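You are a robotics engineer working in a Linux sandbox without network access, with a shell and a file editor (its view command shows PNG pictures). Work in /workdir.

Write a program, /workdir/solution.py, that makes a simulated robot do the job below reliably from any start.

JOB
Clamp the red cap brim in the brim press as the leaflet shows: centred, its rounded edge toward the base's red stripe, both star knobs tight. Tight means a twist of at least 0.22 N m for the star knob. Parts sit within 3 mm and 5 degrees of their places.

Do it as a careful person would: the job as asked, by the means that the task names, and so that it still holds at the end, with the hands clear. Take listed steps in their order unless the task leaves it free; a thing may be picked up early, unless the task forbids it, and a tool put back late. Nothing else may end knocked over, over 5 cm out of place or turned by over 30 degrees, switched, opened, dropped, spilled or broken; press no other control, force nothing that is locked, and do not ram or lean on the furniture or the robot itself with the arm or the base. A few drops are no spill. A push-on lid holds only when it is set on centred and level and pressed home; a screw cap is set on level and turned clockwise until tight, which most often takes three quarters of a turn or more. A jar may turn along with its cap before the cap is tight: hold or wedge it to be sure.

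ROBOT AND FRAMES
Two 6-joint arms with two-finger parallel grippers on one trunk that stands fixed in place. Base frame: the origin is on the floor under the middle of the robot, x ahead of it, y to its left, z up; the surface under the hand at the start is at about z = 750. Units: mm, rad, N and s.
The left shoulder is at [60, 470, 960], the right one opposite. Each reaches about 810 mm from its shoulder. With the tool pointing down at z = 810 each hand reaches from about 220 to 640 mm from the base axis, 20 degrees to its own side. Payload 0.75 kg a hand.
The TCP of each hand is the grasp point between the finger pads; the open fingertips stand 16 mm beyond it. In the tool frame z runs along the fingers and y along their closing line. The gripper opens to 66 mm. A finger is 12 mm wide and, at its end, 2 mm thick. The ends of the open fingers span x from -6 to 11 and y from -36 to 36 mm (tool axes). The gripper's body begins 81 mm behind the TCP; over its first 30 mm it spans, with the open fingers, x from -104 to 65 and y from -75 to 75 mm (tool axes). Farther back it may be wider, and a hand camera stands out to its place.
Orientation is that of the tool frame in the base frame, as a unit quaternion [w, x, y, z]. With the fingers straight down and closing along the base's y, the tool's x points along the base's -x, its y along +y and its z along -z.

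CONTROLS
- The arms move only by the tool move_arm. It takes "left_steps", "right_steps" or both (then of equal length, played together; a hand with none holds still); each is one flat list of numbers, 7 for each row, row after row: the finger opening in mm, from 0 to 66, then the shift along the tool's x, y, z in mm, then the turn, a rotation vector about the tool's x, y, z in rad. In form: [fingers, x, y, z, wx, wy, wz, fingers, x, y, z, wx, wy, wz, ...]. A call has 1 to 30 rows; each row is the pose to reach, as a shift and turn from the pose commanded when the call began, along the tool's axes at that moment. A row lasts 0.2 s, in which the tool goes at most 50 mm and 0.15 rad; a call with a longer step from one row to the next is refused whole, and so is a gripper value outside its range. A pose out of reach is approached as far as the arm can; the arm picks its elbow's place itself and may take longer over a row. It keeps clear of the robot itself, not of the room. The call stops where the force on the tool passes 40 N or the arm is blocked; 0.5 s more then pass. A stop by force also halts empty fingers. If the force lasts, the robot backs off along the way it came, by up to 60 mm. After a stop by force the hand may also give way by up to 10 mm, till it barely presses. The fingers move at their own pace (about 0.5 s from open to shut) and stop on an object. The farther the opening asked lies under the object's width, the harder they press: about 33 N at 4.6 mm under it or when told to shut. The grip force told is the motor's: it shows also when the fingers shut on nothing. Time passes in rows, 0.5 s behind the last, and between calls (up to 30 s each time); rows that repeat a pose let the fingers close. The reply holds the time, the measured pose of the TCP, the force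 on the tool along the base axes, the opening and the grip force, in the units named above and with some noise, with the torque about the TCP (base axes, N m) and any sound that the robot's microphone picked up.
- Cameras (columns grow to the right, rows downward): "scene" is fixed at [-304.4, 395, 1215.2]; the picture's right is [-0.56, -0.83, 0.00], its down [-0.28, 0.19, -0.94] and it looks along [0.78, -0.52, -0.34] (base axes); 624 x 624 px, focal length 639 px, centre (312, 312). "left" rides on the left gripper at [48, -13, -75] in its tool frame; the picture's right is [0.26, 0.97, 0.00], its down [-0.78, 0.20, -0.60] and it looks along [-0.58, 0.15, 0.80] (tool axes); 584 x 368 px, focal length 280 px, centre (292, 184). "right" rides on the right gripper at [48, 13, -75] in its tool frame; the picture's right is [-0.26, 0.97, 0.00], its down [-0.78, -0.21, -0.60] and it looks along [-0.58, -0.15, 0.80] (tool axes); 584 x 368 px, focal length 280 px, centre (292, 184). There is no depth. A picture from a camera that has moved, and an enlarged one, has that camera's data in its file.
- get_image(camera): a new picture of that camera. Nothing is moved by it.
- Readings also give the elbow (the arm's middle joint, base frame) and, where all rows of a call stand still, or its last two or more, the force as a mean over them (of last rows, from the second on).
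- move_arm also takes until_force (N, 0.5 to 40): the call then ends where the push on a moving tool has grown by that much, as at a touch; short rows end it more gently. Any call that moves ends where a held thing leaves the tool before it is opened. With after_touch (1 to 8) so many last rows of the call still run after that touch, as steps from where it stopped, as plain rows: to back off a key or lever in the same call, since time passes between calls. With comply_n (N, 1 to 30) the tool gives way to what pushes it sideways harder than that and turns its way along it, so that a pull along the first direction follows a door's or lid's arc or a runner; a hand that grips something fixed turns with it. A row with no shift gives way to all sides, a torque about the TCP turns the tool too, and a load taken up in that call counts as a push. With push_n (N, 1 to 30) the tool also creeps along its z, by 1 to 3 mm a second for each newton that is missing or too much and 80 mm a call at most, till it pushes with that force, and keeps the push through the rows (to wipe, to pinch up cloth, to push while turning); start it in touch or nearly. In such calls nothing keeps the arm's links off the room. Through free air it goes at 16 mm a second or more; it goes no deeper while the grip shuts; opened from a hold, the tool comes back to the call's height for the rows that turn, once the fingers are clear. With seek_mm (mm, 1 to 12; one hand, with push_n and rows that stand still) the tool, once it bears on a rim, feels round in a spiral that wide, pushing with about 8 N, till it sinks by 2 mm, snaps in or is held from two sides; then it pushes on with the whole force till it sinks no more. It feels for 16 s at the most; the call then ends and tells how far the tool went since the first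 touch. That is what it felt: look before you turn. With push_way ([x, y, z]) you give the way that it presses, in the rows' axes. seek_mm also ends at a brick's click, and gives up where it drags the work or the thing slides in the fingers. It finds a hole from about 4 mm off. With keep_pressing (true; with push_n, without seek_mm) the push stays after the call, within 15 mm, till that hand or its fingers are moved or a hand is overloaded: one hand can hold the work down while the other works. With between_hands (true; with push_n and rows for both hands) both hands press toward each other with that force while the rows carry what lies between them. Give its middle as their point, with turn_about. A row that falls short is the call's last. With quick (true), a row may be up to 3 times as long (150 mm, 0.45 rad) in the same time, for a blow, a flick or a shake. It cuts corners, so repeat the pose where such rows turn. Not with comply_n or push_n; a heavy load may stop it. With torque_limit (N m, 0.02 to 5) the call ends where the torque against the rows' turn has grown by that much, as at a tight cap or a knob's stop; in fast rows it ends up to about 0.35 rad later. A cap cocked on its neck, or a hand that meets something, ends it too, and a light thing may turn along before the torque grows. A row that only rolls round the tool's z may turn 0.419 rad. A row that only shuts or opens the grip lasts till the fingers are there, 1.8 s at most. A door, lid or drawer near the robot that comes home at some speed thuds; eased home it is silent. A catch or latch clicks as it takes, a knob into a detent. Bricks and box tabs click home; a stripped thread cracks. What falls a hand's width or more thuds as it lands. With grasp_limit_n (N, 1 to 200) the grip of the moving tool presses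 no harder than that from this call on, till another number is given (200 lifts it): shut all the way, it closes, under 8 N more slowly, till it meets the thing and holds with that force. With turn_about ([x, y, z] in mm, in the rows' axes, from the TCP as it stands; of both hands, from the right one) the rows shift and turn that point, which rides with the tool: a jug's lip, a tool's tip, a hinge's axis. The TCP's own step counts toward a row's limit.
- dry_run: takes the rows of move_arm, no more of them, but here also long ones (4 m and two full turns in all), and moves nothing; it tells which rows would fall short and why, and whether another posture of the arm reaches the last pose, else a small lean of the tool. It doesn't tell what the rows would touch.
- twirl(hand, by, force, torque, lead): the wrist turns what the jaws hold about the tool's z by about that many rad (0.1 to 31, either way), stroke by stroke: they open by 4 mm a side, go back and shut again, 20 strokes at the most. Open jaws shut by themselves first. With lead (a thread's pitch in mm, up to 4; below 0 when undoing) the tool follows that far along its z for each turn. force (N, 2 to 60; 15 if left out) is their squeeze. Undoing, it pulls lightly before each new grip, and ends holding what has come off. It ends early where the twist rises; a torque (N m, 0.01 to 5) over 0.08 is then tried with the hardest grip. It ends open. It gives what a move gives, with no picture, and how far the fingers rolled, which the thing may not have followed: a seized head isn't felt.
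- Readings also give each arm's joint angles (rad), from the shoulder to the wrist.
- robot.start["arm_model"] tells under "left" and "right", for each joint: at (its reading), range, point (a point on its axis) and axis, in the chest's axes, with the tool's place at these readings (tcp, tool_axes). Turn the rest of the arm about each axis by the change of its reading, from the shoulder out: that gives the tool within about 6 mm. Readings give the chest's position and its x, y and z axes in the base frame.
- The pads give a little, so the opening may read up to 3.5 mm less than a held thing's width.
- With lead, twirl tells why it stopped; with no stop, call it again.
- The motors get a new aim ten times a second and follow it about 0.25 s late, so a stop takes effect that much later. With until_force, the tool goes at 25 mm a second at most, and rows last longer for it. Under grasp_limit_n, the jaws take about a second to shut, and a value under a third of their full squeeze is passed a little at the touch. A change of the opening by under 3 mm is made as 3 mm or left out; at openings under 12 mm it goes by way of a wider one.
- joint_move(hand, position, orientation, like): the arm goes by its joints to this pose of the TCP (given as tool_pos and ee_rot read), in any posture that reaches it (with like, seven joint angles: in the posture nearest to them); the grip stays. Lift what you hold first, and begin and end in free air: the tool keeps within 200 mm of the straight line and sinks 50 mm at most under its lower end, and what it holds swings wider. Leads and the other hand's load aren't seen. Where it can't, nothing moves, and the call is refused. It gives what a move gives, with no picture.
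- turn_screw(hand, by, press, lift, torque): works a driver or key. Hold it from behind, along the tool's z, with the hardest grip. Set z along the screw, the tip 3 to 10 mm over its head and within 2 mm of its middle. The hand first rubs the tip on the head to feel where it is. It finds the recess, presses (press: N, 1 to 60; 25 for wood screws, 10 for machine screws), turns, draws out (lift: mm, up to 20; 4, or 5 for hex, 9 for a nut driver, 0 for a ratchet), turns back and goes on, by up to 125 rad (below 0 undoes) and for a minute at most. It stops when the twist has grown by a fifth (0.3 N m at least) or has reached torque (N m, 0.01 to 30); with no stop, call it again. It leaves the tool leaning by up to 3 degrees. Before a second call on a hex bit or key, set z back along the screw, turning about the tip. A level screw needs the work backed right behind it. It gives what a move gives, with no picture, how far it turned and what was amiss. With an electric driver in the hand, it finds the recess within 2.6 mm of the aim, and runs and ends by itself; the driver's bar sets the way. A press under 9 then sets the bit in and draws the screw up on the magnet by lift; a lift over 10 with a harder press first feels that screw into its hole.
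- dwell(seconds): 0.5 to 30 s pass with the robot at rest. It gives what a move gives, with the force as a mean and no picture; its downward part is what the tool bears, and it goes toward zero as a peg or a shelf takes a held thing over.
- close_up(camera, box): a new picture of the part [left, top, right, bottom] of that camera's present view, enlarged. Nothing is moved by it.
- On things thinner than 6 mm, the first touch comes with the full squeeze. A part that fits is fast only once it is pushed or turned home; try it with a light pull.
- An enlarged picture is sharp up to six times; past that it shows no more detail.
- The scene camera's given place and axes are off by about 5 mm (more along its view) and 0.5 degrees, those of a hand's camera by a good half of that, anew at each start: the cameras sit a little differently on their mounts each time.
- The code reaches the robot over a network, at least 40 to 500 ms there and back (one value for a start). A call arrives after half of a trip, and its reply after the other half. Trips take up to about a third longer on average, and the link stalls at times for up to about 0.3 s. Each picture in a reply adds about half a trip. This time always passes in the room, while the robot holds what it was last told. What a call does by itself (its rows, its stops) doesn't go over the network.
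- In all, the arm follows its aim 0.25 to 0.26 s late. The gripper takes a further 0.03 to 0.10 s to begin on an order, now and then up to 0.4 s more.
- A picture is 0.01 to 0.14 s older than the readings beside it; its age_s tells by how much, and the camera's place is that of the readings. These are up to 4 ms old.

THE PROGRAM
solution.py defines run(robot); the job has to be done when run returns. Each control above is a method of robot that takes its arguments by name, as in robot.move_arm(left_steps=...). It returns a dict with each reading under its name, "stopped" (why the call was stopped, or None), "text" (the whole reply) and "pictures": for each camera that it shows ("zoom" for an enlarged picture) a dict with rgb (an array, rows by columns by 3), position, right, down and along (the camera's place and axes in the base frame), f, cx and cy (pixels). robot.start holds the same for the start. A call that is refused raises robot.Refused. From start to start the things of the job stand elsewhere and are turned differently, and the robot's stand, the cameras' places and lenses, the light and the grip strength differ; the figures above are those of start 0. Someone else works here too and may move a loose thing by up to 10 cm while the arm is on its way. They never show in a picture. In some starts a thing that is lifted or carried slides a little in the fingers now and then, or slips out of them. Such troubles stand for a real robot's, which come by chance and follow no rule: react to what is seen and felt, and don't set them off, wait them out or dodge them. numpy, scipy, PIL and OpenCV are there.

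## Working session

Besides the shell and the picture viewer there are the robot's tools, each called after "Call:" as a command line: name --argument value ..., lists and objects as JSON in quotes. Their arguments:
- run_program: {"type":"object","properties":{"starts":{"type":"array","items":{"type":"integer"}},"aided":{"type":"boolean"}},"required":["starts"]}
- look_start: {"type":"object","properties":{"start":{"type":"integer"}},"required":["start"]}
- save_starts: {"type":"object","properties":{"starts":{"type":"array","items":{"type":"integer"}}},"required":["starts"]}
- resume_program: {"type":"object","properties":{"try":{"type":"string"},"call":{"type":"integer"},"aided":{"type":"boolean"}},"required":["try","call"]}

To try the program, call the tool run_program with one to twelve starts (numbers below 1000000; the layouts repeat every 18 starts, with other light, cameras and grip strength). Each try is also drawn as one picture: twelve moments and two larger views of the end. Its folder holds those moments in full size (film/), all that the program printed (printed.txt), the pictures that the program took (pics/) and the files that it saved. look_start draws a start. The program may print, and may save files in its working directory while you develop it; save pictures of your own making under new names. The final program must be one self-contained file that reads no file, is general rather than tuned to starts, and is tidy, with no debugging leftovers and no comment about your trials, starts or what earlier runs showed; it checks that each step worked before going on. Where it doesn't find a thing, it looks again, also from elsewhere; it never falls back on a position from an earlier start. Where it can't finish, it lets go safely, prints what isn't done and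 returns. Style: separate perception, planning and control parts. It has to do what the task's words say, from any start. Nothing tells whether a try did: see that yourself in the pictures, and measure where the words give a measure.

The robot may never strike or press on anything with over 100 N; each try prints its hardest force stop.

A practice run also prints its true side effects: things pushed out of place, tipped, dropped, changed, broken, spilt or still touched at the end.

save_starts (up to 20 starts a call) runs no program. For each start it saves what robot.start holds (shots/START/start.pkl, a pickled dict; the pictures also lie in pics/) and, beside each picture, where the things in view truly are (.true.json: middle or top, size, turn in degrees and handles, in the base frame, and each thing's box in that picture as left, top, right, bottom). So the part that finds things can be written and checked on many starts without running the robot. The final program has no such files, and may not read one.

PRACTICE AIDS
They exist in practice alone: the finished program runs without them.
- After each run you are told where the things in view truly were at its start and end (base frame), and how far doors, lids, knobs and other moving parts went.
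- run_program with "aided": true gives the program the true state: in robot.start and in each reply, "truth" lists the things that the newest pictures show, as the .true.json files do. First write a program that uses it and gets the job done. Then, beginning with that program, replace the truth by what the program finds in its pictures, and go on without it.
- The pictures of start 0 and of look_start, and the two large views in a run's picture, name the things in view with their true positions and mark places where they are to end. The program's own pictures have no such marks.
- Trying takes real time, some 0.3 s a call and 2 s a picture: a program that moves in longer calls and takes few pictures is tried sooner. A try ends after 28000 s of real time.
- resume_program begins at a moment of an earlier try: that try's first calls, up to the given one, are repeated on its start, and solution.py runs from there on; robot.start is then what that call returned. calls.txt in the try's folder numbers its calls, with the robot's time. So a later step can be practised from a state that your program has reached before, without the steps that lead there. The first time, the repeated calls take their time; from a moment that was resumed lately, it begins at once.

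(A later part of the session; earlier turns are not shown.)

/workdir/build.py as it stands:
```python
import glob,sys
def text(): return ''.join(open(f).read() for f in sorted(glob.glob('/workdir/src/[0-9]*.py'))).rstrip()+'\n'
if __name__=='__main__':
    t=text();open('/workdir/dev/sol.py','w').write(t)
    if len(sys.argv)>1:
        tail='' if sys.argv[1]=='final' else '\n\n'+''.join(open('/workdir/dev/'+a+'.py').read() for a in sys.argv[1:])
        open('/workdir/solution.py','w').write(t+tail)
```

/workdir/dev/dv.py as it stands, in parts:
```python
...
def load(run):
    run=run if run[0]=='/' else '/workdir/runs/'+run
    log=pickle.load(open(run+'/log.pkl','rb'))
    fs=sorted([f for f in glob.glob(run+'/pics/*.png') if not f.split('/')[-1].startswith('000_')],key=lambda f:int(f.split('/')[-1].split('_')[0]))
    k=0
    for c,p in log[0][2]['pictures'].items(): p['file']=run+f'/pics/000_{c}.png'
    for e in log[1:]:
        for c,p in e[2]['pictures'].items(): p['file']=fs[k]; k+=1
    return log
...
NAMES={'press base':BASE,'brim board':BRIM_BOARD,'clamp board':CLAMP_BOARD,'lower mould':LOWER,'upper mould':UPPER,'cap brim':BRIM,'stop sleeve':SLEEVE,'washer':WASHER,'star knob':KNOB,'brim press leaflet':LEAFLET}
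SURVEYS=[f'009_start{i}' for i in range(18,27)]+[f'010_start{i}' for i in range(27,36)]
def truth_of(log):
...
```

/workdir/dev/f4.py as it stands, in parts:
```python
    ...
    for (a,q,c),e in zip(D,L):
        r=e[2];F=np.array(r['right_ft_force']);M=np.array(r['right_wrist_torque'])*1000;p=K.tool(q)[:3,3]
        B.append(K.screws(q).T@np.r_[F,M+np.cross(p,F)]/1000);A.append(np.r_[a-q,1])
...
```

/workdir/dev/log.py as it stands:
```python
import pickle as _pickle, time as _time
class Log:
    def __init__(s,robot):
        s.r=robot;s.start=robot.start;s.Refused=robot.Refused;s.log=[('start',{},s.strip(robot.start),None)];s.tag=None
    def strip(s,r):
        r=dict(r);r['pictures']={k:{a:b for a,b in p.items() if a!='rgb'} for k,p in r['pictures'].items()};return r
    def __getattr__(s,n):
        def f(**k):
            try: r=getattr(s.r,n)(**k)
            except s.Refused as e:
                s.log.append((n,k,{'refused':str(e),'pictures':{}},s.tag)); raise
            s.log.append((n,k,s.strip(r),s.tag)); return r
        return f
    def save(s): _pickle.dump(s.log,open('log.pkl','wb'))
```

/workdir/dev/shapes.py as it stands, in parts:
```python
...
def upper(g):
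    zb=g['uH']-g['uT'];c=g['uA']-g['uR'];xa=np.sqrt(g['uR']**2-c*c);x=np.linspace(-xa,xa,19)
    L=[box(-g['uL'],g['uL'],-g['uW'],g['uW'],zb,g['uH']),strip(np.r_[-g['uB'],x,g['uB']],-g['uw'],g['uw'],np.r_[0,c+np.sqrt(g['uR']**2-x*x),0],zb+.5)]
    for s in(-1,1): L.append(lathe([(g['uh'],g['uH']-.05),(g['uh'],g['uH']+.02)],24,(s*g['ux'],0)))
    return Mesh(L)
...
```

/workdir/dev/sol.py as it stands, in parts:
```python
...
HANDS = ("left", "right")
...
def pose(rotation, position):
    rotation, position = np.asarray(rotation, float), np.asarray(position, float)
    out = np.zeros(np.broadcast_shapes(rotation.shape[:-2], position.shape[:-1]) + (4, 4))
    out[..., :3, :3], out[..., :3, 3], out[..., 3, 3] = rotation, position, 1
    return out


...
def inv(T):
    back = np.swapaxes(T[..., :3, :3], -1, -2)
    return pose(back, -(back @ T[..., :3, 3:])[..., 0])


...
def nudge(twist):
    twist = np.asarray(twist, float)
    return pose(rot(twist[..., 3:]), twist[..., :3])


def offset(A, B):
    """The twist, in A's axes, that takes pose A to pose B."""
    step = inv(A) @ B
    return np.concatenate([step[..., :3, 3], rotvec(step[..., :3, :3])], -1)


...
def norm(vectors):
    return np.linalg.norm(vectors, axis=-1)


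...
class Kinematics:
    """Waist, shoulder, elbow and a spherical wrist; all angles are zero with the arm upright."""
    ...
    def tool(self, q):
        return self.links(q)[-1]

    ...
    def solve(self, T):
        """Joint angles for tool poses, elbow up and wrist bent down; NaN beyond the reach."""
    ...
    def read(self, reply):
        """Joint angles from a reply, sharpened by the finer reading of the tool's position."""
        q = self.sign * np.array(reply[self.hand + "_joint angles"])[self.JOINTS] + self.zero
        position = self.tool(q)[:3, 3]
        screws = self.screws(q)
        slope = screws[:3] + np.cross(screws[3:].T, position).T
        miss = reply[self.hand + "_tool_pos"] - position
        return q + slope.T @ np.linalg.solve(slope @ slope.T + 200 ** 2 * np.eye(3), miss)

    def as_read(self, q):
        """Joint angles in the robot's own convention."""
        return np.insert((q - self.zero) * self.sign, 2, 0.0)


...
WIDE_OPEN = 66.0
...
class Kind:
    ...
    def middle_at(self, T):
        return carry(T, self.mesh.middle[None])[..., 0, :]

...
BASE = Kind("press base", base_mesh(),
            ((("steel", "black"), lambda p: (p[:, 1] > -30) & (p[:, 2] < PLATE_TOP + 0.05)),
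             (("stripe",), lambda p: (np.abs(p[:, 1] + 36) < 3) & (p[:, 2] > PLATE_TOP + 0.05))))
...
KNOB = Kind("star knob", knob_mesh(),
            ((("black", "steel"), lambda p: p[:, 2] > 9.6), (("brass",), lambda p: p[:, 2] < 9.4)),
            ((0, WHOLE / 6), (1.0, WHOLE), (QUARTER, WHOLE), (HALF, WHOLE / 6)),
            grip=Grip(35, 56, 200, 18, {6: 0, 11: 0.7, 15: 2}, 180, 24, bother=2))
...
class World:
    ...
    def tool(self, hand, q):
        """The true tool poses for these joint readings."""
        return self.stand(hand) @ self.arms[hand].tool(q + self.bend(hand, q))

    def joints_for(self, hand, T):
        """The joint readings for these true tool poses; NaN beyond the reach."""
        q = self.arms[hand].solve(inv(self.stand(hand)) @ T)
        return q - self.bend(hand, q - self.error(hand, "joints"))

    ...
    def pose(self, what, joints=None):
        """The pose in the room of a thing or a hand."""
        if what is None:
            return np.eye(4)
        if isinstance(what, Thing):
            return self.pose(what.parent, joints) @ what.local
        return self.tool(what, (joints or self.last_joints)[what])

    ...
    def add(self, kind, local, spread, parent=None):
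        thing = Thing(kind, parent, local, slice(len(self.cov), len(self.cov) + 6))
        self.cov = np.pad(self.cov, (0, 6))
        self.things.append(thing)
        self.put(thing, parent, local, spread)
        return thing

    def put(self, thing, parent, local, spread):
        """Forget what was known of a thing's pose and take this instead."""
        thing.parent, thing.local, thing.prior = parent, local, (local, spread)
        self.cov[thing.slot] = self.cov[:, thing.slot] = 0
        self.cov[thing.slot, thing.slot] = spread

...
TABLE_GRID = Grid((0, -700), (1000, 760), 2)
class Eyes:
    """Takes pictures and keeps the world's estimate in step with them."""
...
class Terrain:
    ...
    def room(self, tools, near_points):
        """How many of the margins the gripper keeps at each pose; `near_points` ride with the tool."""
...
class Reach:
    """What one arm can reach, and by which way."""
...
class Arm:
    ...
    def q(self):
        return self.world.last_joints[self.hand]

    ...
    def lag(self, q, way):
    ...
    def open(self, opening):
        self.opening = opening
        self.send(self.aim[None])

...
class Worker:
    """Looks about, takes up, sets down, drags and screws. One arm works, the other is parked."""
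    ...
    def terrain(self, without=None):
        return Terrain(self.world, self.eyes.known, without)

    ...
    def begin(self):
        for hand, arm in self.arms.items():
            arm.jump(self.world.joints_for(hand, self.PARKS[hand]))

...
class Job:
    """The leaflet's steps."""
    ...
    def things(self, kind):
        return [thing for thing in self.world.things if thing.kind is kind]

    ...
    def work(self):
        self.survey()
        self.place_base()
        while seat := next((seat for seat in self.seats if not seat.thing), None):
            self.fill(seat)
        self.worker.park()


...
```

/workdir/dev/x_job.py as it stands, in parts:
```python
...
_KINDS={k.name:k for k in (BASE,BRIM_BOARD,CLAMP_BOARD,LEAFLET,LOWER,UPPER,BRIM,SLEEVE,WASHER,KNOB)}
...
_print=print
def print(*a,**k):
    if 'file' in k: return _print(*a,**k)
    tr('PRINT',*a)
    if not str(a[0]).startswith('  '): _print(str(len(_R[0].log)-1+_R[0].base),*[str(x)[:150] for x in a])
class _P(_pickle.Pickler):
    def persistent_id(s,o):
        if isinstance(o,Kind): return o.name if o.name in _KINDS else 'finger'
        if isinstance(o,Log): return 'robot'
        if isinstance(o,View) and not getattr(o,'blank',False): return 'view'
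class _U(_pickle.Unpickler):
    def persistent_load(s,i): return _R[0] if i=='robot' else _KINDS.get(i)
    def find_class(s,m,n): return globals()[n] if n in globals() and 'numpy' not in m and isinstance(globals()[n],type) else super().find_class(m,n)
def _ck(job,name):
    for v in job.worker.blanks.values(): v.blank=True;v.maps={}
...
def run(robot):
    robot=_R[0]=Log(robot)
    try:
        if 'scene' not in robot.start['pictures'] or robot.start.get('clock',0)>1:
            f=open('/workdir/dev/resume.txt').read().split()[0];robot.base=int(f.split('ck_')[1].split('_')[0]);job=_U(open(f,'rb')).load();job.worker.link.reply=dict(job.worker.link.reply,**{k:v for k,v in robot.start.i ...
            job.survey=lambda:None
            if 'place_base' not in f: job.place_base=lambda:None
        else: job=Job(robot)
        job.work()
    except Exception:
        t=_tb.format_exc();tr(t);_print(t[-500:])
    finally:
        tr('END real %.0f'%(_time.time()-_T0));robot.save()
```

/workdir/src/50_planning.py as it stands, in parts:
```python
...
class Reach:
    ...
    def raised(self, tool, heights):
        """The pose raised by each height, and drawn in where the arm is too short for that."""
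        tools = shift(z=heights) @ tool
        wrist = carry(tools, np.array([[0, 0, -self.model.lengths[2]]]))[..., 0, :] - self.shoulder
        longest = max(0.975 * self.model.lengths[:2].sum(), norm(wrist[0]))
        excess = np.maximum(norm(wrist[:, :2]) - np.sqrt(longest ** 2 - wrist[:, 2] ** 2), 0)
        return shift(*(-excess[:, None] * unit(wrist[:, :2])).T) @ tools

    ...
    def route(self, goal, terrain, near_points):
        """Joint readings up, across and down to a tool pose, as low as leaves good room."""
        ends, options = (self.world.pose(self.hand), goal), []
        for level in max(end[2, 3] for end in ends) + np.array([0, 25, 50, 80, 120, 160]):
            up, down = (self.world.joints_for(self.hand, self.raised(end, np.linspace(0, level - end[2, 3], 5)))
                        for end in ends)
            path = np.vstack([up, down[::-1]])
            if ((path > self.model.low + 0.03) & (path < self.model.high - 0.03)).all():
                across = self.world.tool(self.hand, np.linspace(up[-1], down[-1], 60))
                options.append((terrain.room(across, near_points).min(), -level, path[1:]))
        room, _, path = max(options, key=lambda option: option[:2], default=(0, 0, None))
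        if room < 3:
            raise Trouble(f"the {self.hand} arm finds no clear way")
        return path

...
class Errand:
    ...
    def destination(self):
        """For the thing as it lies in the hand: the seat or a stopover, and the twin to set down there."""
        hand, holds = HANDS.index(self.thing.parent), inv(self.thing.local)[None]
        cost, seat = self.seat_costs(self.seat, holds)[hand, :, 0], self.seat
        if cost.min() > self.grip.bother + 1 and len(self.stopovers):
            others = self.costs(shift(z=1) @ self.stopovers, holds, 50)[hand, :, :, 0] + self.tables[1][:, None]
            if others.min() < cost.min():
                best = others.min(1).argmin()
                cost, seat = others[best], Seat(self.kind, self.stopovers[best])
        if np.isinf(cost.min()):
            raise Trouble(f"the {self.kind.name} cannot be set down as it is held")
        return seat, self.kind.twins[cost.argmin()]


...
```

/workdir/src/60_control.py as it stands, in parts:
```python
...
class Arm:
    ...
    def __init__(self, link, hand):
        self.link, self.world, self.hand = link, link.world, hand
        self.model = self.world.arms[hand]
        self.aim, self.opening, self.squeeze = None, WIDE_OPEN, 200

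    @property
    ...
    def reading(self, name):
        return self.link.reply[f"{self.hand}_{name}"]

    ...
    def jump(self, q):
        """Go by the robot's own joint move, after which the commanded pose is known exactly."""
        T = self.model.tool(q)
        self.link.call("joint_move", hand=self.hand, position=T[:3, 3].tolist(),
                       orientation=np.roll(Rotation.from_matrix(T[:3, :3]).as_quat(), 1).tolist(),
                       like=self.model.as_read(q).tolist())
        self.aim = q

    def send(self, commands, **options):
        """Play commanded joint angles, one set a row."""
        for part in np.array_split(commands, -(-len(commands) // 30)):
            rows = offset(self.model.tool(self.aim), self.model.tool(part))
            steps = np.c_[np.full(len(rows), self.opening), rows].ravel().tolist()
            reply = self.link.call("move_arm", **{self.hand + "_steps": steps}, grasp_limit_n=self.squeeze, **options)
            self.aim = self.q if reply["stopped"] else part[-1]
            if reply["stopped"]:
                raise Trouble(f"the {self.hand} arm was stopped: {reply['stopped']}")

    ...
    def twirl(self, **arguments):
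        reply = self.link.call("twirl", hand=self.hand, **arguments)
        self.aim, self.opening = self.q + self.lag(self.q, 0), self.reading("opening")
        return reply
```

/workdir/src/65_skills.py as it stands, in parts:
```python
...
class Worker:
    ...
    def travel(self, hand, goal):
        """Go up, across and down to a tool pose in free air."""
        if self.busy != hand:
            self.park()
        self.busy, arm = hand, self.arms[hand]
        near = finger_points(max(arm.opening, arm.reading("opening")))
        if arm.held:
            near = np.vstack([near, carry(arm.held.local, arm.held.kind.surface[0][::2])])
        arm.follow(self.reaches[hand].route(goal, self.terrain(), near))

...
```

```bash
cd /workdir && cat runs/014_start36/trace.txt | head -30 | cut -c1-160; tail -3 runs/014_start36/calls.txt | cut -c1-200; cd dev; python - <<'E'
from dv import *
log=load('014_start36');K=Kinematics(log[0][2],'left');print(K.low,K.high,K.read([e for e in log if 'left_opening' in e[2]][-1][2]))
E
```

```text
[4 8s]   at left [ 310.4   50.3 1013.7] miss [0.4 0.3 3.7] tilt 14 F [5.7, -8.4, 2.7] op 66.1
[6 13s]   at left [ 519.1  170.2 1009.2] miss [-0.9  0.2 -0.8] tilt 14 F [11.0, -6.5, 3.1] op 66.1
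[9 21s]   at left [ 379.7  289.9 1009.3] miss [-0.3 -0.1 -0.7] tilt 29 F [5.7, -5.5, 0.4] op 66.1
[11 24s]   at left [ 448.5  229.8 1007.8] miss [-1.5 -0.2 -2.2] tilt 28 F [-6.0, 3.0, -0.8] op 66.1
[13 31s]   at left [ 299.1  439.3 1109.6] miss [-0.9 -0.7 -0.4] tilt 0 F [4.0, -0.2, 1.8] op 66.1
[14 35s]   at right [ 309.3 -110.2 1010.3] miss [-0.7 -0.2  0.3] tilt 14 F [6.6, 9.0, 2.3] op 66.1
[16 39s]   at right [ 520.2 -170.  1011.6] miss [ 0.2 -0.   1.6] tilt 29 F [6.6, 2.4, 1.4] op 66.1
[19 48s]   at right [ 380.2 -289.1 1009.4] miss [ 0.2  0.9 -0.6] tilt 28 F [6.7, 4.4, 0.0] op 66.1
[21 51s]   at right [ 449.2 -229.7 1007.9] miss [-0.8  0.3 -2.1] tilt 28 F [-4.8, -3.3, -1.0] op 66.1
[23 60s]   at right [ 518.9 -290.3 1008.2] miss [-1.1 -0.3 -1.8] tilt 14 F [-8.7, -3.2, -2.6] op 66.1
[25 64s]   at right [ 311.3 -349.  1009.2] miss [ 1.3  1.  -0.8] tilt 14 F [6.1, 2.6, 2.2] op 66.1
[27 67s]   at right [ 309.7 -169.8 1008.4] miss [-0.3  0.2 -1.6] tilt 29 F [-4.8, -8.0, -1.6] op 66.1
[29 74s]   at right [ 450.5 -229.8 1009.1] miss [ 0.5  0.2 -0.9] tilt 28 F [7.7, 4.7, 1.5] op 66.1
[31 79s]   at right [ 301.1 -439.8 1109.4] miss [ 1.1  0.2 -0.6] tilt 0 F [4.7, 1.9, 3.2] op 66.1
[31 79s] Traceback (most recent call last):
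  File "solution.py", line 2177, in run
    job.work()
    ~~~~~~~~^^
  File "solution.py", line 2083, in work
    self.survey()
    ~~~~~~~~~~~^^
  File "solution.py", line 2026, in survey
    views += worker.tour(hand, points, 2 * near(*own, 190, 130) + near(*np.mean(boards, 0), 190, 100), 4)
             ~~~~~~~~~~~^^^^^^^^^^^^^^^^^^^^^^^^^^^^^^^^^^^^^^^^^^^^^^^^^^^^^^^^^^^^^^^^^^^^^^^^^^^^^^^^^
  File "solution.py", line 1830, in tour
    self.travel(hand, tools.pop(steps.argmin()))
    ~~~~~~~~~~~^^^^^^^^^^^^^^^^^^^^^^^^^^^^^^^^^
  File "solution.py", line 1814, in travel
    arm.follow(self.reaches[hand].route(goal, self.terrain(), near))
               ~~~~~~~~~~~~~~~~~~~~~~~~^^^^^^^^^^^^^^^^^^^^^^^^^^^^
29 73.8 s move_arm
30 74.0 s get_image
31 79.4 s move_arm
[-3.05 -1.62 -0.16 -3.05 -1.83 -3.05] [3.05 1.42 2.91 3.05 2.2  3.05] [-0.12 -0.18  1.59 -0.    1.74 -0.13]
```

```bash
cd /workdir && python - <<'E'
p='src/50_planning.py';s=open(p).read()
s=s.replace('''        for level in max(end[2, 3] for end in ends) + np.array([0, 25, 50, 80, 120, 160]):
            up, down = (self.world.joints_for(self.hand, self.raised(end, np.linspace(0, level - end[2, 3], 5)))
                        for end in ends)
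''','''        for level in min(end[2, 3] for end in ends) + np.array([0, 25, 50, 75, 100, 130, 160, 200, 250]):
            lifts = [self.raised(end, np.linspace(0, max(level - end[2, 3], 0), 5)) for end in ends]
            up, down = self.world.joints_for(self.hand, np.array(lifts))
''').replace('''        longest = max(0.975 * self.model.lengths[:2].sum(), norm(wrist[0]))
        excess = np.maximum(norm(wrist[:, :2]) - np.sqrt(longest ** 2 - wrist[:, 2] ** 2), 0)
''','''        longest = max(0.975 * self.model.lengths[:2].sum(), norm(wrist[0]))
        excess = np.maximum(norm(wrist[:, :2]) - np.sqrt(longest ** 2 - wrist[:, 2] ** 2), 0)
''')
open(p,'w').write(s)
E
python build.py log x_job
```

```text
(no output)
```

Call:
run_program --starts '[36,41]' --aided true

```text
start 36: the program ran to its end; ended at 97 s after 40 calls; force stops 0; side effects: none; picture: runs/015_start36/film.png
truly, at the start (base frame, mm): press base middle [319.0, 32.0, 796.0], turned 8.0 degrees; lower mould middle [274.0, 193.0, 783.0], turned -143.0 degrees; cap brim middle [418.0, 207.0, 788.0], turned -90.0 degrees; upper mould middle [365.0, -345.0, 780.0], turned 0.0 degrees; stop sleeve middle [449.0, -298.0, 785.0], turned -87.0 degrees; washer middle [345.0, -225.0, 769.0], turned -90.0 degrees; stop sleeve middle [472.0, -241.0, 785.0], turned 0.0 degrees; washer middle [345.0, -280.0, 769.0], turned -90.0 degrees; star knob middle [404.0, -281.0, 771.0], turned -77.0 degrees; star knob middle [252.0, -187.0, 763.0], turned 0.0 degrees; clamp board middle [365.0, -285.0, 761.0], turned -90.0 degrees; brim board middle [358.0, 207.0, 777.0], turned -90.0 degrees; brim press leaflet middle [694.0, -10.0, 883.0], turned -78.0 degrees; cap brush middle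 [459.0, -478.0, 766.0], turned -62.0 degrees
truly, at the end (base frame, mm): press base middle [319.0, 32.0, 796.0], turned 8.0 degrees; lower mould middle [274.0, 193.0, 783.0], turned -143.0 degrees; cap brim middle [418.0, 207.0, 788.0], turned -90.0 degrees; upper mould middle [365.0, -345.0, 780.0], turned 0.0 degrees; stop sleeve middle [449.0, -298.0, 785.0], turned -87.0 degrees; washer middle [345.0, -225.0, 769.0], turned -90.0 degrees; stop sleeve middle [472.0, -241.0, 785.0], turned 0.0 degrees; washer middle [345.0, -280.0, 769.0], turned -90.0 degrees; star knob middle [404.0, -281.0, 771.0], turned -77.0 degrees; star knob middle [252.0, -187.0, 763.0], turned 0.0 degrees; brim press leaflet middle [694.0, -10.0, 883.0], turned -78.0 degrees; brim board middle [358.0, 207.0, 777.0], turned -90.0 degrees; cap brush middle [459.0, -478.0, 766.0], turned -62.0 degrees; clamp board middle [365.0, -285.0, 761.0], turned -90.0 degrees; lint roller roll middle [472.0, -657.0, 776.0], turned to 0.0 degrees (shut 0.0, open 360.0); box lid middle [513.0, 458.0, 850.0], turned -88.0 degrees
truly, parts that move: lint roller roll turns from 0 (shut) to 360 (open) degrees: 0 at the start, 0 to 0 on the way, 0 at the end
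 Job and n in('fill','place_base','finish'): _ck(s,n+(a[0].kind.name.split()[0] if a else ''))
                                                          ~~~^^^^^^^^^^^^^^^^^^^^^^^^^^^^^^^^^^^^^^^^^^^^^^
  File "solution.py", line 2129, in _ck
    _P(open('ck_%d_%s.pkl'%(len(_R[0].log)-1+_R[0].base,name),'wb')).dump(job)
    ~~~~~~~~~~~~~~~~~~~~~~~~~~~~~~~~~~~~~~~~~~~~~~~~~~~~~~~~~~~~~~~~~~~~~^^^^^
_pickle.PicklingError: Can't pickle <class '<run_path>.Job'>: import of module '<run_path>' failed

start 41: the program ran to its end; ended at 97 s after 40 calls; force stops 0; side effects: none; picture: runs/015_start41/film.png
truly, at the start (base frame, mm): press base middle [401.0, 8.0, 796.0], turned -150.0 degrees; lower mould middle [337.0, 297.0, 783.0], turned -19.0 degrees; cap brim middle [464.0, 246.0, 788.0], turned -101.0 degrees; upper mould middle [395.0, -280.0, 780.0], turned 4.0 degrees; stop sleeve middle [421.0, -194.0, 785.0], turned -128.0 degrees; washer middle [367.0, -162.0, 769.0], turned -86.0 degrees; stop sleeve middle [312.0, -239.0, 785.0], turned 11.0 degrees; washer middle [371.0, -216.0, 769.0], turned -86.0 degrees; star knob middle [282.0, -155.0, 771.0], turned 85.0 degrees; star knob middle [519.0, -170.0, 771.0], turned 154.0 degrees; clamp board middle [391.0, -220.0, 761.0], turned -86.0 degrees; brim board middle [405.0, 257.0, 777.0], turned -101.0 degrees; cap brush middle [509.0, -428.0, 766.0], turned -62.0 degrees
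truly, at the end (base frame, mm): press base middle [401.0, 8.0, 796.0], turned -150.0 degrees; lower mould middle [337.0, 297.0, 783.0], turned -19.0 degrees; cap brim middle [464.0, 246.0, 788.0], turned -101.0 degrees; upper mould middle [395.0, -280.0, 780.0], turned 4.0 degrees; stop sleeve middle [421.0, -194.0, 785.0], turned -128.0 degrees; washer middle [367.0, -162.0, 769.0], turned -86.0 degrees; stop sleeve middle [312.0, -239.0, 785.0], turned 11.0 degrees; washer middle [371.0, -216.0, 769.0], turned -86.0 degrees; star knob middle [282.0, -155.0, 771.0], turned 85.0 degrees; star knob middle [519.0, -170.0, 771.0], turned 154.0 degrees; brim board middle [405.0, 257.0, 777.0], turned -101.0 degrees; box lid middle [563.0, 508.0, 850.0], turned -88.0 degrees; baseball cap middle [594.0, 505.0, 824.0], its own corners [[465.0, 584.0, 788.0], [465.0, 441.0, 777.0], [673.0, 430.0, 810.0], [670.0, 566.0, 832.0]], 71% lying open; baseball cap middle [572.0, 514.0, 799.0], its own corners [[423.0, 580.0, 765.0], [433.0, 430.0, 763.0], [643.0, 438.0, 765.0], [700.0, 607.0, 812.0]], 68% lying open; storage box middle [563.0, 508.0, 800.0], turned -88.0 degrees; brim press leaflet middle [716.0, 133.0, 883.0], turned -106.0 degrees
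truly, parts that move: lint roller roll turns from 0 (shut) to 360 (open) degrees: 0 at the start, 0 to 0 on the way, 0 at the end
 Job and n in('fill','place_base','finish'): _ck(s,n+(a[0].kind.name.split()[0] if a else ''))
                                                          ~~~^^^^^^^^^^^^^^^^^^^^^^^^^^^^^^^^^^^^^^^^^^^^^^
  File "solution.py", line 2129, in _ck
    _P(open('ck_%d_%s.pkl'%(len(_R[0].log)-1+_R[0].base,name),'wb')).dump(job)
    ~~~~~~~~~~~~~~~~~~~~~~~~~~~~~~~~~~~~~~~~~~~~~~~~~~~~~~~~~~~~~~~~~~~~~^^^^^
_pickle.PicklingError: Can't pickle <class '<run_path>.Job'>: import of module '<run_path>' failed
```

```bash
cd /workdir && python - <<'E'
p='dev/x_job.py';s=open(p).read()
s=s.replace('''        if isinstance(o,Log): return 'robot'
''','''        if isinstance(o,Log): return 'robot'
        if isinstance(o,type) and globals().get(o.__name__) is o and o.__module__==Job.__module__: return 'cls:'+o.__name__
''').replace('''return _R[0] if i=='robot' else _KINDS.get(i)
    def find_class(s,m,n): return globals()[n] if n in globals() and 'numpy' not in m and isinstance(globals()[n],type) else super().find_class(m,n)
''','''return _R[0] if i=='robot' else globals()[i[4:]] if i[:4]=='cls:' else _KINDS.get(i)
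''').replace("_print(t[-500:])","_print(t[-130:])")
open(p,'w').write(s)
E
cat > dev/mock.py <<'E'
"""whole job on an ideal arm, perception stubbed: python mock.py layouts.."""
import sys,os,pickle,time,glob,numpy as np,cv2
sys.path.insert(0,'/workdir');import build
os.makedirs('/tmp/mock%d'%os.getpid(),exist_ok=True);os.chdir('/tmp/mock%d'%os.getpid())
__name__='run_path'
exec(compile(build.text()+open('/workdir/dev/log.py').read()+open('/workdir/dev/x_job.py').read(),'sol','exec'))
class Mock:
    class Refused(Exception): pass
    def __init__(s,start):
        s.start=start;s.K={h:Kinematics(start,h) for h in HANDS};s.aim={h:s.K[h].read(start) for h in HANDS};s.q=dict(s.aim);s.op={h:66 for h in HANDS};s.t=0
    def reply(s,**k):
        r=dict(clock=s.t,stopped=None,text='',pictures={},**k)
        for h in HANDS: r.update({h+'_joint angles':s.K[h].as_read(s.q[h]),h+'_tool_pos':s.K[h].tool(s.q[h])[:3,3],h+'_opening':s.op[h],h+'_ft_force':[0,0,0],h+'_wrist_torque':[0,0,0]})
        return r
    def joint_move(s,hand,position,orientation,like):
        s.aim[hand]=s.q[hand]=s.K[hand].solve(pose(Rotation.from_quat(np.roll(orientation,-1)).as_matrix(),position));return s.reply()
    def move_arm(s,**k):
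        for h in HANDS:
            if h+'_steps' in k:
                R=np.reshape(k[h+'_steps'],(-1,7));T=nudge(R[:,1:]);d=offset(np.concatenate([np.eye(4)[None],T[:-1]]),T)
                assert np.isfinite(R).all()
                if len(R)>30 or norm(d[:,:3]).max()>50 or norm(d[:,3:]).max()>.15: raise s.Refused('step %.0f %.2f'%(norm(d[:,:3]).max(),norm(d[:,3:]).max()))
                Q=s.K[h].solve(s.K[h].tool(s.aim[h])@T);Q=np.vstack([s.aim[h],Q]);s.aim[h]=Q[-1];arm=s.job.worker.arms[h];s.t+=.2*len(R)+.7
                if np.abs(Q[-1]-Q[-2]).max()>1e-7: s.q[h]=Q[-1]-arm.lag(Q[-1],np.sign(Q[-1]-Q[-2]))
                if R[-1,0]>0: s.op[h]=R[-1,0]
                elif not arm.held and s.op[h]>9:
                    t=min([t for t in s.job.world.things if t.kind.grip],key=lambda t:norm(t.kind.middle_at(s.job.world.pose(t))-arm.tool[:3,3]))
                    s.op[h]=t.kind.grip.width-1.5 if norm(t.kind.middle_at(s.job.world.pose(t))-arm.tool[:3,3])<32 else 6
        return s.reply()
    def twirl(s,**k): return dict(s.reply(),stopped='tight',text='twist rose')
    def dwell(s,**k): return s.reply()
SURVEYS=[f'009_start{i}' for i in range(18,27)]+[f'010_start{i}' for i in range(27,36)]
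_pics=[0]
def _count(s,c): _pics[0]+=1
Eyes.look=_count;Eyes.digest=lambda s,v,*a:list(s.world.things)
for i in sys.argv[1:]:
    start=pickle.load(open('/workdir/runs/'+SURVEYS[int(i)]+'/log.pkl','rb'))[0][2]
    for c,p in start['pictures'].items(): p['rgb']=np.zeros((368,584,3),'uint8')
    M=Mock(start);robot=_R[0]=Log(M);job=M.job=Job(robot);W=job.world;t0=time.time();_pics[0]=0
    W.errors,things,_=pickle.load(open(f'/workdir/dev/cal_{i}.pkl','rb'))
    for n,T in things: W.add(_KINDS[n],T,np.eye(6)*1e-4)
    job.eyes.known=np.unpackbits(np.load(f'/workdir/dev/known_{i}.npy'))[:np.prod(TABLE_GRID.shape)].reshape(TABLE_GRID.shape)>0
    job.worker.begin();job.survey=lambda:None
    for seat in job.seats: seat.parent=job.things(BASE)[0]
    msg=[];f0=Worker.let_go;d0=Worker.drag;print=lambda *a:None
    def lg(s,t,seat):
        msg.append(t.kind.name.split()[-1 if t.kind is KNOB else 0][:3]+t.parent[0].upper()+'%d'%np.degrees(np.arccos(-s.arms[t.parent].tool[2,2]))+('' if seat.parent else '*'));W.put(t,t.parent,inv(s.arms[t.parent].tool)@W.pose(seat.parent)@seat.local,np.eye(6));f0(s,t,seat)
    def dg(s,b,h,*a): msg.append('D'+h[0]);d0(s,b,h,*a)
    Worker.let_go,Worker.drag=lg,dg
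    try: job.work()
    except Exception as e: msg.append('!! '+(repr(e)+' '+' '.join(f.name for f in _tb.extract_tb(e.__traceback__)[2:]) if isinstance(e,Trouble) else _tb.format_exc()[-700:]))
    Worker.let_go,Worker.drag=f0,d0
    _print(i,*msg,'| %d calls %d pics %.0fs cpu %.0fs'%(len(robot.log),_pics[0],M.t,time.time()-t0),flush=True)
_U(open(glob.glob('ck_*')[0],'rb')).load()
os.system('cp trace.txt /tmp/trace.txt; rm -r /tmp/mock%d'%os.getpid())
E
cd dev; export OMP_NUM_THREADS=1; (python mock.py 0 1 2 3 4 5 6 7 8 > o1.txt 2>&1 &  python mock.py 9 10 11 12 13 14 15 16 17 > o2.txt 2>&1; wait); cat o1.txt o2.txt | cut -c1-300 | head -60
```

```text
0 !! Traceback (most recent call last):
  File "/workdir/dev/mock.py", line 50, in <module>
    try: job.work()
         ~~~~~~~~^^
  File "sol", line 2084, in work
  File "sol", line 2159, in g
  File "sol", line 2109, in tr
TypeError: <lambda>() got an unexpected keyword argument 'file'
 | 3 calls 0 pics 0s cpu 0s
1 !! Traceback (most recent call last):
  File "/workdir/dev/mock.py", line 50, in <module>
    try: job.work()
         ~~~~~~~~^^
  File "sol", line 2084, in work
  File "sol", line 2159, in g
  File "sol", line 2109, in tr
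TypeError: <lambda>() got an unexpected keyword argument 'file'
 | 3 calls 0 pics 0s cpu 0s
2 !! Traceback (most recent call last):
  File "/workdir/dev/mock.py", line 50, in <module>
    try: job.work()
         ~~~~~~~~^^
  File "sol", line 2084, in work
  File "sol", line 2159, in g
  File "sol", line 2109, in tr
TypeError: <lambda>() got an unexpected keyword argument 'file'
 | 3 calls 0 pics 0s cpu 0s
3 !! Traceback (most recent call last):
  File "/workdir/dev/mock.py", line 50, in <module>
    try: job.work()
         ~~~~~~~~^^
  File "sol", line 2084, in work
  File "sol", line 2159, in g
  File "sol", line 2109, in tr
TypeError: <lambda>() got an unexpected keyword argument 'file'
 | 3 calls 0 pics 0s cpu 0s
4 !! Traceback (most recent call last):
  File "/workdir/dev/mock.py", line 50, in <module>
    try: job.work()
         ~~~~~~~~^^
  File "sol", line 2084, in work
  File "sol", line 2159, in g
  File "sol", line 2109, in tr
TypeError: <lambda>() got an unexpected keyword argument 'file'
 | 3 calls 0 pics 0s cpu 0s
5 !! Traceback (most recent call last):
  File "/workdir/dev/mock.py", line 50, in <module>
    try: job.work()
         ~~~~~~~~^^
  File "sol", line 2084, in work
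  File "sol", line 2159, in g
  File "sol", line 2109, in tr
TypeError: <lambda>() got an unexpected keyword argument 'file'
 | 3 calls 0 pics 0s cpu 0s
6 !! Traceback (most recent call last):
  File "/workdir/dev/mock.py", line 50, in <module>
    try: job.work()
         ~~~~~~~~^^
  File "sol", line 2084, in work
  File "sol", line 2159, in g
```

```bash
cd /workdir/dev; sed -i 's/;print=lambda \*a:None//' mock.py; sed -i 's/_tb.format_exc()\[-700:\]/_tb.format_exc()[-300:].replace("\\n"," ")/' mock.py; cat > all.sh <<'E'
#!/bin/bash
export OMP_NUM_THREADS=1; cd /workdir/dev; (python $1 0 1 2 3 4 5 6 7 8 > o1.txt 2>&1 &  python $1 9 10 11 12 13 14 15 16 17 > o2.txt 2>&1; wait); cat o1.txt o2.txt | grep -v "twist rose" | cut -c1-${2:-330} | head -40
E
chmod +x all.sh; ./all.sh mock.py
```

```text
0 !! ):   File "/workdir/dev/mock.py", line 50, in <module>     try: job.work()          ~~~~~~~~^^   File "sol", line 2084, in work   File "sol", line 2160, in g   File "sol", line 2127, in _ck _pickle.PicklingError: Can't pickle <function <lambda> at 0x7f592655f2e0>: import of module 'run_path' failed  | 3 calls 0 pics 0s cpu 
1 !! ):   File "/workdir/dev/mock.py", line 50, in <module>     try: job.work()          ~~~~~~~~^^   File "sol", line 2084, in work   File "sol", line 2160, in g   File "sol", line 2127, in _ck _pickle.PicklingError: Can't pickle <function <lambda> at 0x7f592655f240>: import of module 'run_path' failed  | 3 calls 0 pics 0s cpu 
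2 !! ):   File "/workdir/dev/mock.py", line 50, in <module>     try: job.work()          ~~~~~~~~^^   File "sol", line 2084, in work   File "sol", line 2160, in g   File "sol", line 2127, in _ck _pickle.PicklingError: Can't pickle <function <lambda> at 0x7f592655f380>: import of module 'run_path' failed  | 3 calls 0 pics 0s cpu 
3 !! ):   File "/workdir/dev/mock.py", line 50, in <module>     try: job.work()          ~~~~~~~~^^   File "sol", line 2084, in work   File "sol", line 2160, in g   File "sol", line 2127, in _ck _pickle.PicklingError: Can't pickle <function <lambda> at 0x7f592655fb00>: import of module 'run_path' failed  | 3 calls 0 pics 0s cpu 
4 !! ):   File "/workdir/dev/mock.py", line 50, in <module>     try: job.work()          ~~~~~~~~^^   File "sol", line 2084, in work   File "sol", line 2160, in g   File "sol", line 2127, in _ck _pickle.PicklingError: Can't pickle <function <lambda> at 0x7f592655f600>: import of module 'run_path' failed  | 3 calls 0 pics 0s cpu 
5 !! ):   File "/workdir/dev/mock.py", line 50, in <module>     try: job.work()          ~~~~~~~~^^   File "sol", line 2084, in work   File "sol", line 2160, in g   File "sol", line 2127, in _ck _pickle.PicklingError: Can't pickle <function <lambda> at 0x7f592655f6a0>: import of module 'run_path' failed  | 3 calls 0 pics 0s cpu 
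6 !! ):   File "/workdir/dev/mock.py", line 50, in <module>     try: job.work()          ~~~~~~~~^^   File "sol", line 2084, in work   File "sol", line 2160, in g   File "sol", line 2127, in _ck _pickle.PicklingError: Can't pickle <function <lambda> at 0x7f592655ff60>: import of module 'run_path' failed  | 3 calls 0 pics 0s cpu 
7 !! ):   File "/workdir/dev/mock.py", line 50, in <module>     try: job.work()          ~~~~~~~~^^   File "sol", line 2084, in work   File "sol", line 2160, in g   File "sol", line 2127, in _ck _pickle.PicklingError: Can't pickle <function <lambda> at 0x7f592655f420>: import of module 'run_path' failed  | 3 calls 0 pics 0s cpu 
8 !! ):   File "/workdir/dev/mock.py", line 50, in <module>     try: job.work()          ~~~~~~~~^^   File "sol", line 2084, in work   File "sol", line 2160, in g   File "sol", line 2127, in _ck _pickle.PicklingError: Can't pickle <function <lambda> at 0x7f592655fd80>: import of module 'run_path' failed  | 3 calls 0 pics 0s cpu 
Traceback (most recent call last):
  File "/workdir/dev/mock.py", line 54, in <module>
    _U(open(glob.glob('ck_*')[0],'rb')).load()
    ~~~~~~~~~~~~~~~~~~~~~~~~~~~~~~~~~~~~~~~~^^
EOFError: Ran out of input
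9 !! ):   File "/workdir/dev/mock.py", line 50, in <module>     try: job.work()          ~~~~~~~~^^   File "sol", line 2084, in work   File "sol", line 2160, in g   File "sol", line 2127, in _ck _pickle.PicklingError: Can't pickle <function <lambda> at 0x7f3dc615f2e0>: import of module 'run_path' failed  | 3 calls 0 pics 0s cpu 
10 !! ):   File "/workdir/dev/mock.py", line 50, in <module>     try: job.work()          ~~~~~~~~^^   File "sol", line 2084, in work   File "sol", line 2160, in g   File "sol", line 2127, in _ck _pickle.PicklingError: Can't pickle <function <lambda> at 0x7f3dc615f240>: import of module 'run_path' failed  | 3 calls 0 pics 0s cpu
11 !! ):   File "/workdir/dev/mock.py", line 50, in <module>     try: job.work()          ~~~~~~~~^^   File "sol", line 2084, in work   File "sol", line 2160, in g   File "sol", line 2127, in _ck _pickle.PicklingError: Can't pickle <function <lambda> at 0x7f3dc615f380>: import of module 'run_path' failed  | 3 calls 0 pics 0s cpu
12 !! ):   File "/workdir/dev/mock.py", line 50, in <module>     try: job.work()          ~~~~~~~~^^   File "sol", line 2084, in work   File "sol", line 2160, in g   File "sol", line 2127, in _ck _pickle.PicklingError: Can't pickle <function <lambda> at 0x7f3dc615fb00>: import of module 'run_path' failed  | 3 calls 0 pics 0s cpu
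13 !! ):   File "/workdir/dev/mock.py", line 50, in <module>     try: job.work()          ~~~~~~~~^^   File "sol", line 2084, in work   File "sol", line 2160, in g   File "sol", line 2127, in _ck _pickle.PicklingError: Can't pickle <function <lambda> at 0x7f3dc615f600>: import of module 'run_path' failed  | 3 calls 0 pics 0s cpu
14 !! ):   File "/workdir/dev/mock.py", line 50, in <module>     try: job.work()          ~~~~~~~~^^   File "sol", line 2084, in work   File "sol", line 2160, in g   File "sol", line 2127, in _ck _pickle.PicklingError: Can't pickle <function <lambda> at 0x7f3dc615f6a0>: import of module 'run_path' failed  | 3 calls 0 pics 0s cpu
15 !! ):   File "/workdir/dev/mock.py", line 50, in <module>     try: job.work()          ~~~~~~~~^^   File "sol", line 2084, in work   File "sol", line 2160, in g   File "sol", line 2127, in _ck _pickle.PicklingError: Can't pickle <function <lambda> at 0x7f3dc615ff60>: import of module 'run_path' failed  | 3 calls 0 pics 0s cpu
16 !! ):   File "/workdir/dev/mock.py", line 50, in <module>     try: job.work()          ~~~~~~~~^^   File "sol", line 2084, in work   File "sol", line 2160, in g   File "sol", line 2127, in _ck _pickle.PicklingError: Can't pickle <function <lambda> at 0x7f3dc615f420>: import of module 'run_path' failed  | 3 calls 0 pics 0s cpu
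17 !! ):   File "/workdir/dev/mock.py", line 50, in <module>     try: job.work()          ~~~~~~~~^^   File "sol", line 2084, in work   File "sol", line 2160, in g   File "sol", line 2127, in _ck _pickle.PicklingError: Can't pickle <function <lambda> at 0x7f3dc615fd80>: import of module 'run_path' failed  | 3 calls 0 pics 0s cpu
Traceback (most recent call last):
  File "/workdir/dev/mock.py", line 54, in <module>
    _U(open(glob.glob('ck_*')[0],'rb')).load()
    ~~~~~~~~~~~~~~~~~~~~~~~~~~~~~~~~~~~~~~~~^^
EOFError: Ran out of input
```

```bash
cd /workdir/dev; sed -i 's/job.survey=lambda:None/Job.survey=lambda s:None/; s/job.place_base=lambda:None/Job.place_base=lambda s:None/' mock.py x_job.py; OMP_NUM_THREADS=1 python mock.py 0 2>&1 | tail -5
```

```text
88 twist rose
93 the fingers came to rest 6 mm from their place at the star knob
0 Dr lowL14 briL14 sleR0 sleR0 uppR0 wasR0 wasR0 knoR0 !! Trouble('the fingers came to rest 6 mm from their place at the star knob') g fill recover fill g take approach | 94 calls 54 pics 200s cpu 8s
```

```bash
cd /workdir && python - <<'E'
p='src/60_control.py';s=open(p).read()
s=s.replace('''        self.aim, self.opening, self.squeeze = None, WIDE_OPEN, 200
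''','''        self.aim, self.in_step = None, False   # the commanded joint angles; whether they are known exactly
        self.opening, self.squeeze = WIDE_OPEN, 200
''').replace('''        self.aim = q
''','''        self.aim, self.in_step = q, True
''').replace('''            self.aim = self.q if reply["stopped"] else part[-1]
            if reply["stopped"]:
''','''            self.aim = part[-1]
            if reply["stopped"]:
                self.aim, self.in_step = self.q, False
''').replace('''        self.aim, self.opening = self.q + self.lag(self.q, 0), self.reading("opening")
''','''        self.aim, self.in_step, self.opening = self.q + self.lag(self.q, 0), False, self.reading("opening")
''')
open(p,'w').write(s)
p='src/65_skills.py';s=open(p).read()
s=s.replace('''        self.busy, arm = hand, self.arms[hand]
''','''        self.busy, arm = hand, self.arms[hand]
        if not arm.in_step:
            arm.jump(arm.aim)
''')
open(p,'w').write(s)
E
cd dev; OMP_NUM_THREADS=1 python mock.py 0 2>&1 | tail -1;  ./all.sh mock.py
```

```text
0 Dr lowL14 briL14 sleR0 sleR0 uppR0 wasR0 wasR0 knoR0 knoR0* knoR0 | 113 calls 64 pics 234s cpu 10s
0 Dr lowL14 briL14 sleR0 sleR0 uppR0 wasR0 wasR0 knoR0 knoR0* knoR0 | 113 calls 64 pics 234s cpu 9s
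1 Dr Dr lowL7* lowL14 briL22 sleR7 sleR52 uppR0 wasR0 wasR7 knoR0 knoR0 | 125 calls 68 pics 273s cpu 12s
46 the right arm finds no clear way
2 Dl Dl lowL7 briL0 !! Trouble('the right arm finds no clear way') g fill recover fill g set_down travel route | 47 calls 23 pics 104s cpu 7s
145 no hand can bring the star knob to its place
3 Dl Dl Dl Dl Dl Dl lowR22 briL0 sleR7 sleL29 uppR22 wasR0 wasL14 knoR0 !! Trouble('no hand can bring the star knob to its place') g fill recover fill grasp | 146 calls 72 pics 330s cpu 14s
32 no hand can bring the brim to its place
4 Dr Dl lowL7 !! Trouble('no hand can bring the brim to its place') g fill recover fill grasp | 33 calls 14 pics 70s cpu 4s
46 the right arm finds no clear way
5 Dl lowL0 briL0 sleR0 !! Trouble('the right arm finds no clear way') g fill recover fill g set_down travel route | 47 calls 25 pics 97s cpu 4s
6 Dr lowL7 briL7 sleR0 sleR0 uppR0 wasR0 wasR7 knoR0 knoR52* knoR0 | 115 calls 64 pics 245s cpu 11s
71 the right arm finds no clear way
7 Dr Dl Dr lowL0 briL0 sleR0 !! Trouble('the right arm finds no clear way') g fill recover fill g set_down travel route | 72 calls 33 pics 178s cpu 9s
115 the right arm finds no clear way
8 Dr Dr Dr Dr lowL14 briL14 sleR0 sleR45 uppR0 wasR0 wasR0 !! Trouble('the right arm finds no clear way') g fill recover fill g set_down travel route | 116 calls 61 pics 268s cpu 11s
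12 no hand can bring the lower mould to its place
9 Dl !! Trouble('no hand can bring the lower mould to its place') g fill recover fill grasp | 13 calls 4 pics 24s cpu 2s
127 the fingers came to rest 5 mm from their place at the washer
10 Dl Dr Dr Dl Dl lowL0 briL0 sleR0 sleR45* sleL7 uppR22 wasR0 !! Trouble('the fingers came to rest 5 mm from their place at the washer') g fill recover fill g take approach | 128 calls 64 pics 298s cpu 16s
22 no hand can bring the lower mould to its place
11 Dl Dl !! Trouble('no hand can bring the lower mould to its place') g fill recover fill grasp | 23 calls 8 pics 53s cpu 8s
47 the right arm finds no clear way
12 Dl Dl lowL0 briL14 !! Trouble('the right arm finds no clear way') g fill recover fill g set_down travel route | 48 calls 23 pics 104s cpu 7s
13 Dl lowL0 briL0 sleR0 sleR0 uppR0 wasR0 wasR0 knoR0 knoR0 | 104 calls 58 pics 223s cpu 8s
97 the right arm finds no clear way
14 Dl Dr Dl lowL0 briL0 sleR0 sleR29 uppR0 wasR0 !! Trouble('the right arm finds no clear way') g fill recover fill g set_down travel route | 98 calls 51 pics 217s cpu 11s
67 the right arm finds no clear way
15 Dl Dl Dl Dl lowL0 briL29 !! Trouble('the right arm finds no clear way') g fill recover fill g set_down travel route | 68 calls 31 pics 160s cpu 11s
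56 the right arm finds no clear way
16 Dl Dl lowL0 briL0 sleR0 !! Trouble('the right arm finds no clear way') g fill recover fill g set_down travel route | 57 calls 29 pics 131s cpu 5s
41 no hand can bring the sleeve to its place
17 lowL0 briL0 sleR0* sleL0 !! Trouble('no hand can bring the sleeve to its place') g fill recover fill grasp | 42 calls 24 pics 87s cpu 7s
```

```bash
cd /workdir/dev; cat > /tmp/dbg.py <<'E'
import re
s=open('/workdir/dev/mock.py').read()
s=s.replace("for i in sys.argv[1:]:","""_r=Reach.route
def route(self,goal,terrain,near):
    try: return _r(self,goal,terrain,near)
    except Trouble:
        ends=(self.world.pose(self.hand),goal);_print(ends[0][:3,2:].T.round(2),goal[:3,2:].T.round(2))
        for level in min(end[2, 3] for end in ends) + np.array([0, 50,100,160,250]):
            lifts = [self.raised(end, np.linspace(0, max(level - end[2, 3], 0), 5)) for end in ends]
            up, down = self.world.joints_for(self.hand, np.array(lifts))
            _print(round(level),up[-1].round(2),down[-1].round(2),terrain.room(self.world.tool(self.hand, np.linspace(up[-1], down[-1], 20)),near))
        raise
Reach.route=route
for i in sys.argv[1:]:""")
exec(s)
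E
OMP_NUM_THREADS=1 python /tmp/dbg.py 2 2>&1 | tail -12
```

```text
[[   0.14    0.48   -0.87]
 [ 505.8  -135.55  856.69]] [[ -0.45   0.21  -0.87]
 [432.29  70.37 916.32]]
857 [ 0.5   0.79  1.29  0.57  0.75 -1.07] [0.81  nan  nan  nan  nan  nan] [0 0 0 0 0 0 0 0 0 0 0 0 0 0 0 0 0 0 0 0]
907 [ 0.5   0.72  1.23  0.51  0.86 -0.99] [0.81  nan  nan  nan  nan  nan] [0 0 0 0 0 0 0 0 0 0 0 0 0 0 0 0 0 0 0 0]
957 [ 0.51  0.66  1.15  0.47  0.99 -0.91] [0.81  nan  nan  nan  nan  nan] [0 0 0 0 0 0 0 0 0 0 0 0 0 0 0 0 0 0 0 0]
1017 [ 0.51  0.63  1.    0.43  1.16 -0.83] [0.81  nan  nan  nan  nan  nan] [0 0 0 0 0 0 0 0 0 0 0 0 0 0 0 0 0 0 0 0]
1107 [ 0.51  0.68  0.62  0.4   1.46 -0.71] [0.81  nan  nan  nan  nan  nan] [0 0 0 0 0 0 0 0 0 0 0 0 0 0 0 0 0 0 0 0]
46 the right arm finds no clear way
2 Dl Dl lowL7 briL0 !! Trouble('the right arm finds no clear way') g fill recover fill g set_down travel route route | 47 calls 23 pics 104s cpu 7s
```

```bash
cd /workdir; sed -i 's/return seat, self.kind.twins\[cost.argmin()\]/return seat, inv(self.kind.twins[cost.argmin()])/' src/50_planning.py; cd dev; ./all.sh mock.py
```

```text
0 Dr lowL14 briL14 sleR0 sleR0 uppR0 wasR0 wasR0 knoR0 knoR0* knoR0 | 113 calls 64 pics 222s cpu 10s
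1 Dr Dr lowL7* lowL14 briL22 sleR7 sleR52 uppR0 wasR0 wasR7 knoR0 knoR0 | 124 calls 68 pics 264s cpu 12s
2 Dl Dl lowL7 briL0 sleR29 sleR7 uppR0 wasR22 wasR0 knoR7* knoL0 knoR0 | 124 calls 68 pics 255s cpu 14s
145 no hand can bring the star knob to its place
3 Dl Dl Dl Dl Dl Dl lowR22 briL0 sleR7 sleL29 uppR22 wasR0 wasL14 knoR0 !! Trouble('no hand can bring the star knob to its place') g fill recover fill grasp | 146 calls 72 pics 328s cpu 14s
32 no hand can bring the brim to its place
4 Dr Dl lowL7 !! Trouble('no hand can bring the brim to its place') g fill recover fill grasp | 33 calls 14 pics 70s cpu 4s
5 Dl lowL0 briL0 sleR0 sleR22 uppR0 wasR0 wasR22 knoR0 knoR0* knoL0 | 113 calls 64 pics 232s cpu 12s
6 Dr lowL7 briL7 sleR0 sleR0 uppR0 wasR0 wasR7 knoR0 knoR52* knoR0 | 115 calls 64 pics 236s cpu 11s
115 no hand can bring the star knob to its place
7 Dr Dl Dr lowL0 briL0 sleR0 sleR29 uppR0 wasR0 wasR22 knoR0 !! Trouble('no hand can bring the star knob to its place') g fill recover fill grasp | 116 calls 60 pics 266s cpu 16s
8 Dr Dr Dr Dr lowL14 briL14 sleR0 sleR45 uppR0 wasR0 wasR0 knoR0 knoR45* knoR44* knoR0 | 152 calls 82 pics 333s cpu 19s
12 no hand can bring the lower mould to its place
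9 Dl !! Trouble('no hand can bring the lower mould to its place') g fill recover fill grasp | 13 calls 4 pics 24s cpu 2s
127 the fingers came to rest 5 mm from their place at the washer
10 Dl Dr Dr Dl Dl lowL0 briL0 sleR0 sleR45* sleL7 uppR22 wasR0 !! Trouble('the fingers came to rest 5 mm from their place at the washer') g fill recover fill g take approach | 128 calls 64 pics 292s cpu 19s
22 no hand can bring the lower mould to its place
11 Dl Dl !! Trouble('no hand can bring the lower mould to its place') g fill recover fill grasp | 23 calls 8 pics 53s cpu 8s
12 Dl Dl lowL0 briL14 sleR14 sleR7 uppR0 wasR14 wasR0 knoR0* knoL0 knoR0 | 125 calls 68 pics 259s cpu 15s
13 Dl lowL0 briL0 sleR0 sleR0 uppR0 wasR0 wasR0 knoR0 knoR0 | 103 calls 58 pics 206s cpu 8s
14 Dl Dr Dl lowL0 briL0 sleR0 sleR29 uppR0 wasR0 wasR22 knoR0 knoR17* knoR14* knoL0 | 144 calls 78 pics 304s cpu 19s
82 no hand can bring the upper mould to its place
15 Dl Dl Dl Dl lowL0 briL29 sleR22 sleR45 !! Trouble('no hand can bring the upper mould to its place') g fill recover fill grasp | 83 calls 40 pics 193s cpu 17s
16 Dl Dl lowL0 briL0 sleR0 sleR22 uppR0 wasR0 wasR14 knoR0 knoR0* knoL0 | 123 calls 68 pics 256s cpu 15s
41 no hand can bring the sleeve to its place
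17 lowL0 briL0 sleR0* sleL0 !! Trouble('no hand can bring the sleeve to its place') g fill recover fill grasp | 42 calls 24 pics 86s cpu 7s
```

```bash
cd /workdir; python build.py log x_job
```

```text
(no output)
```

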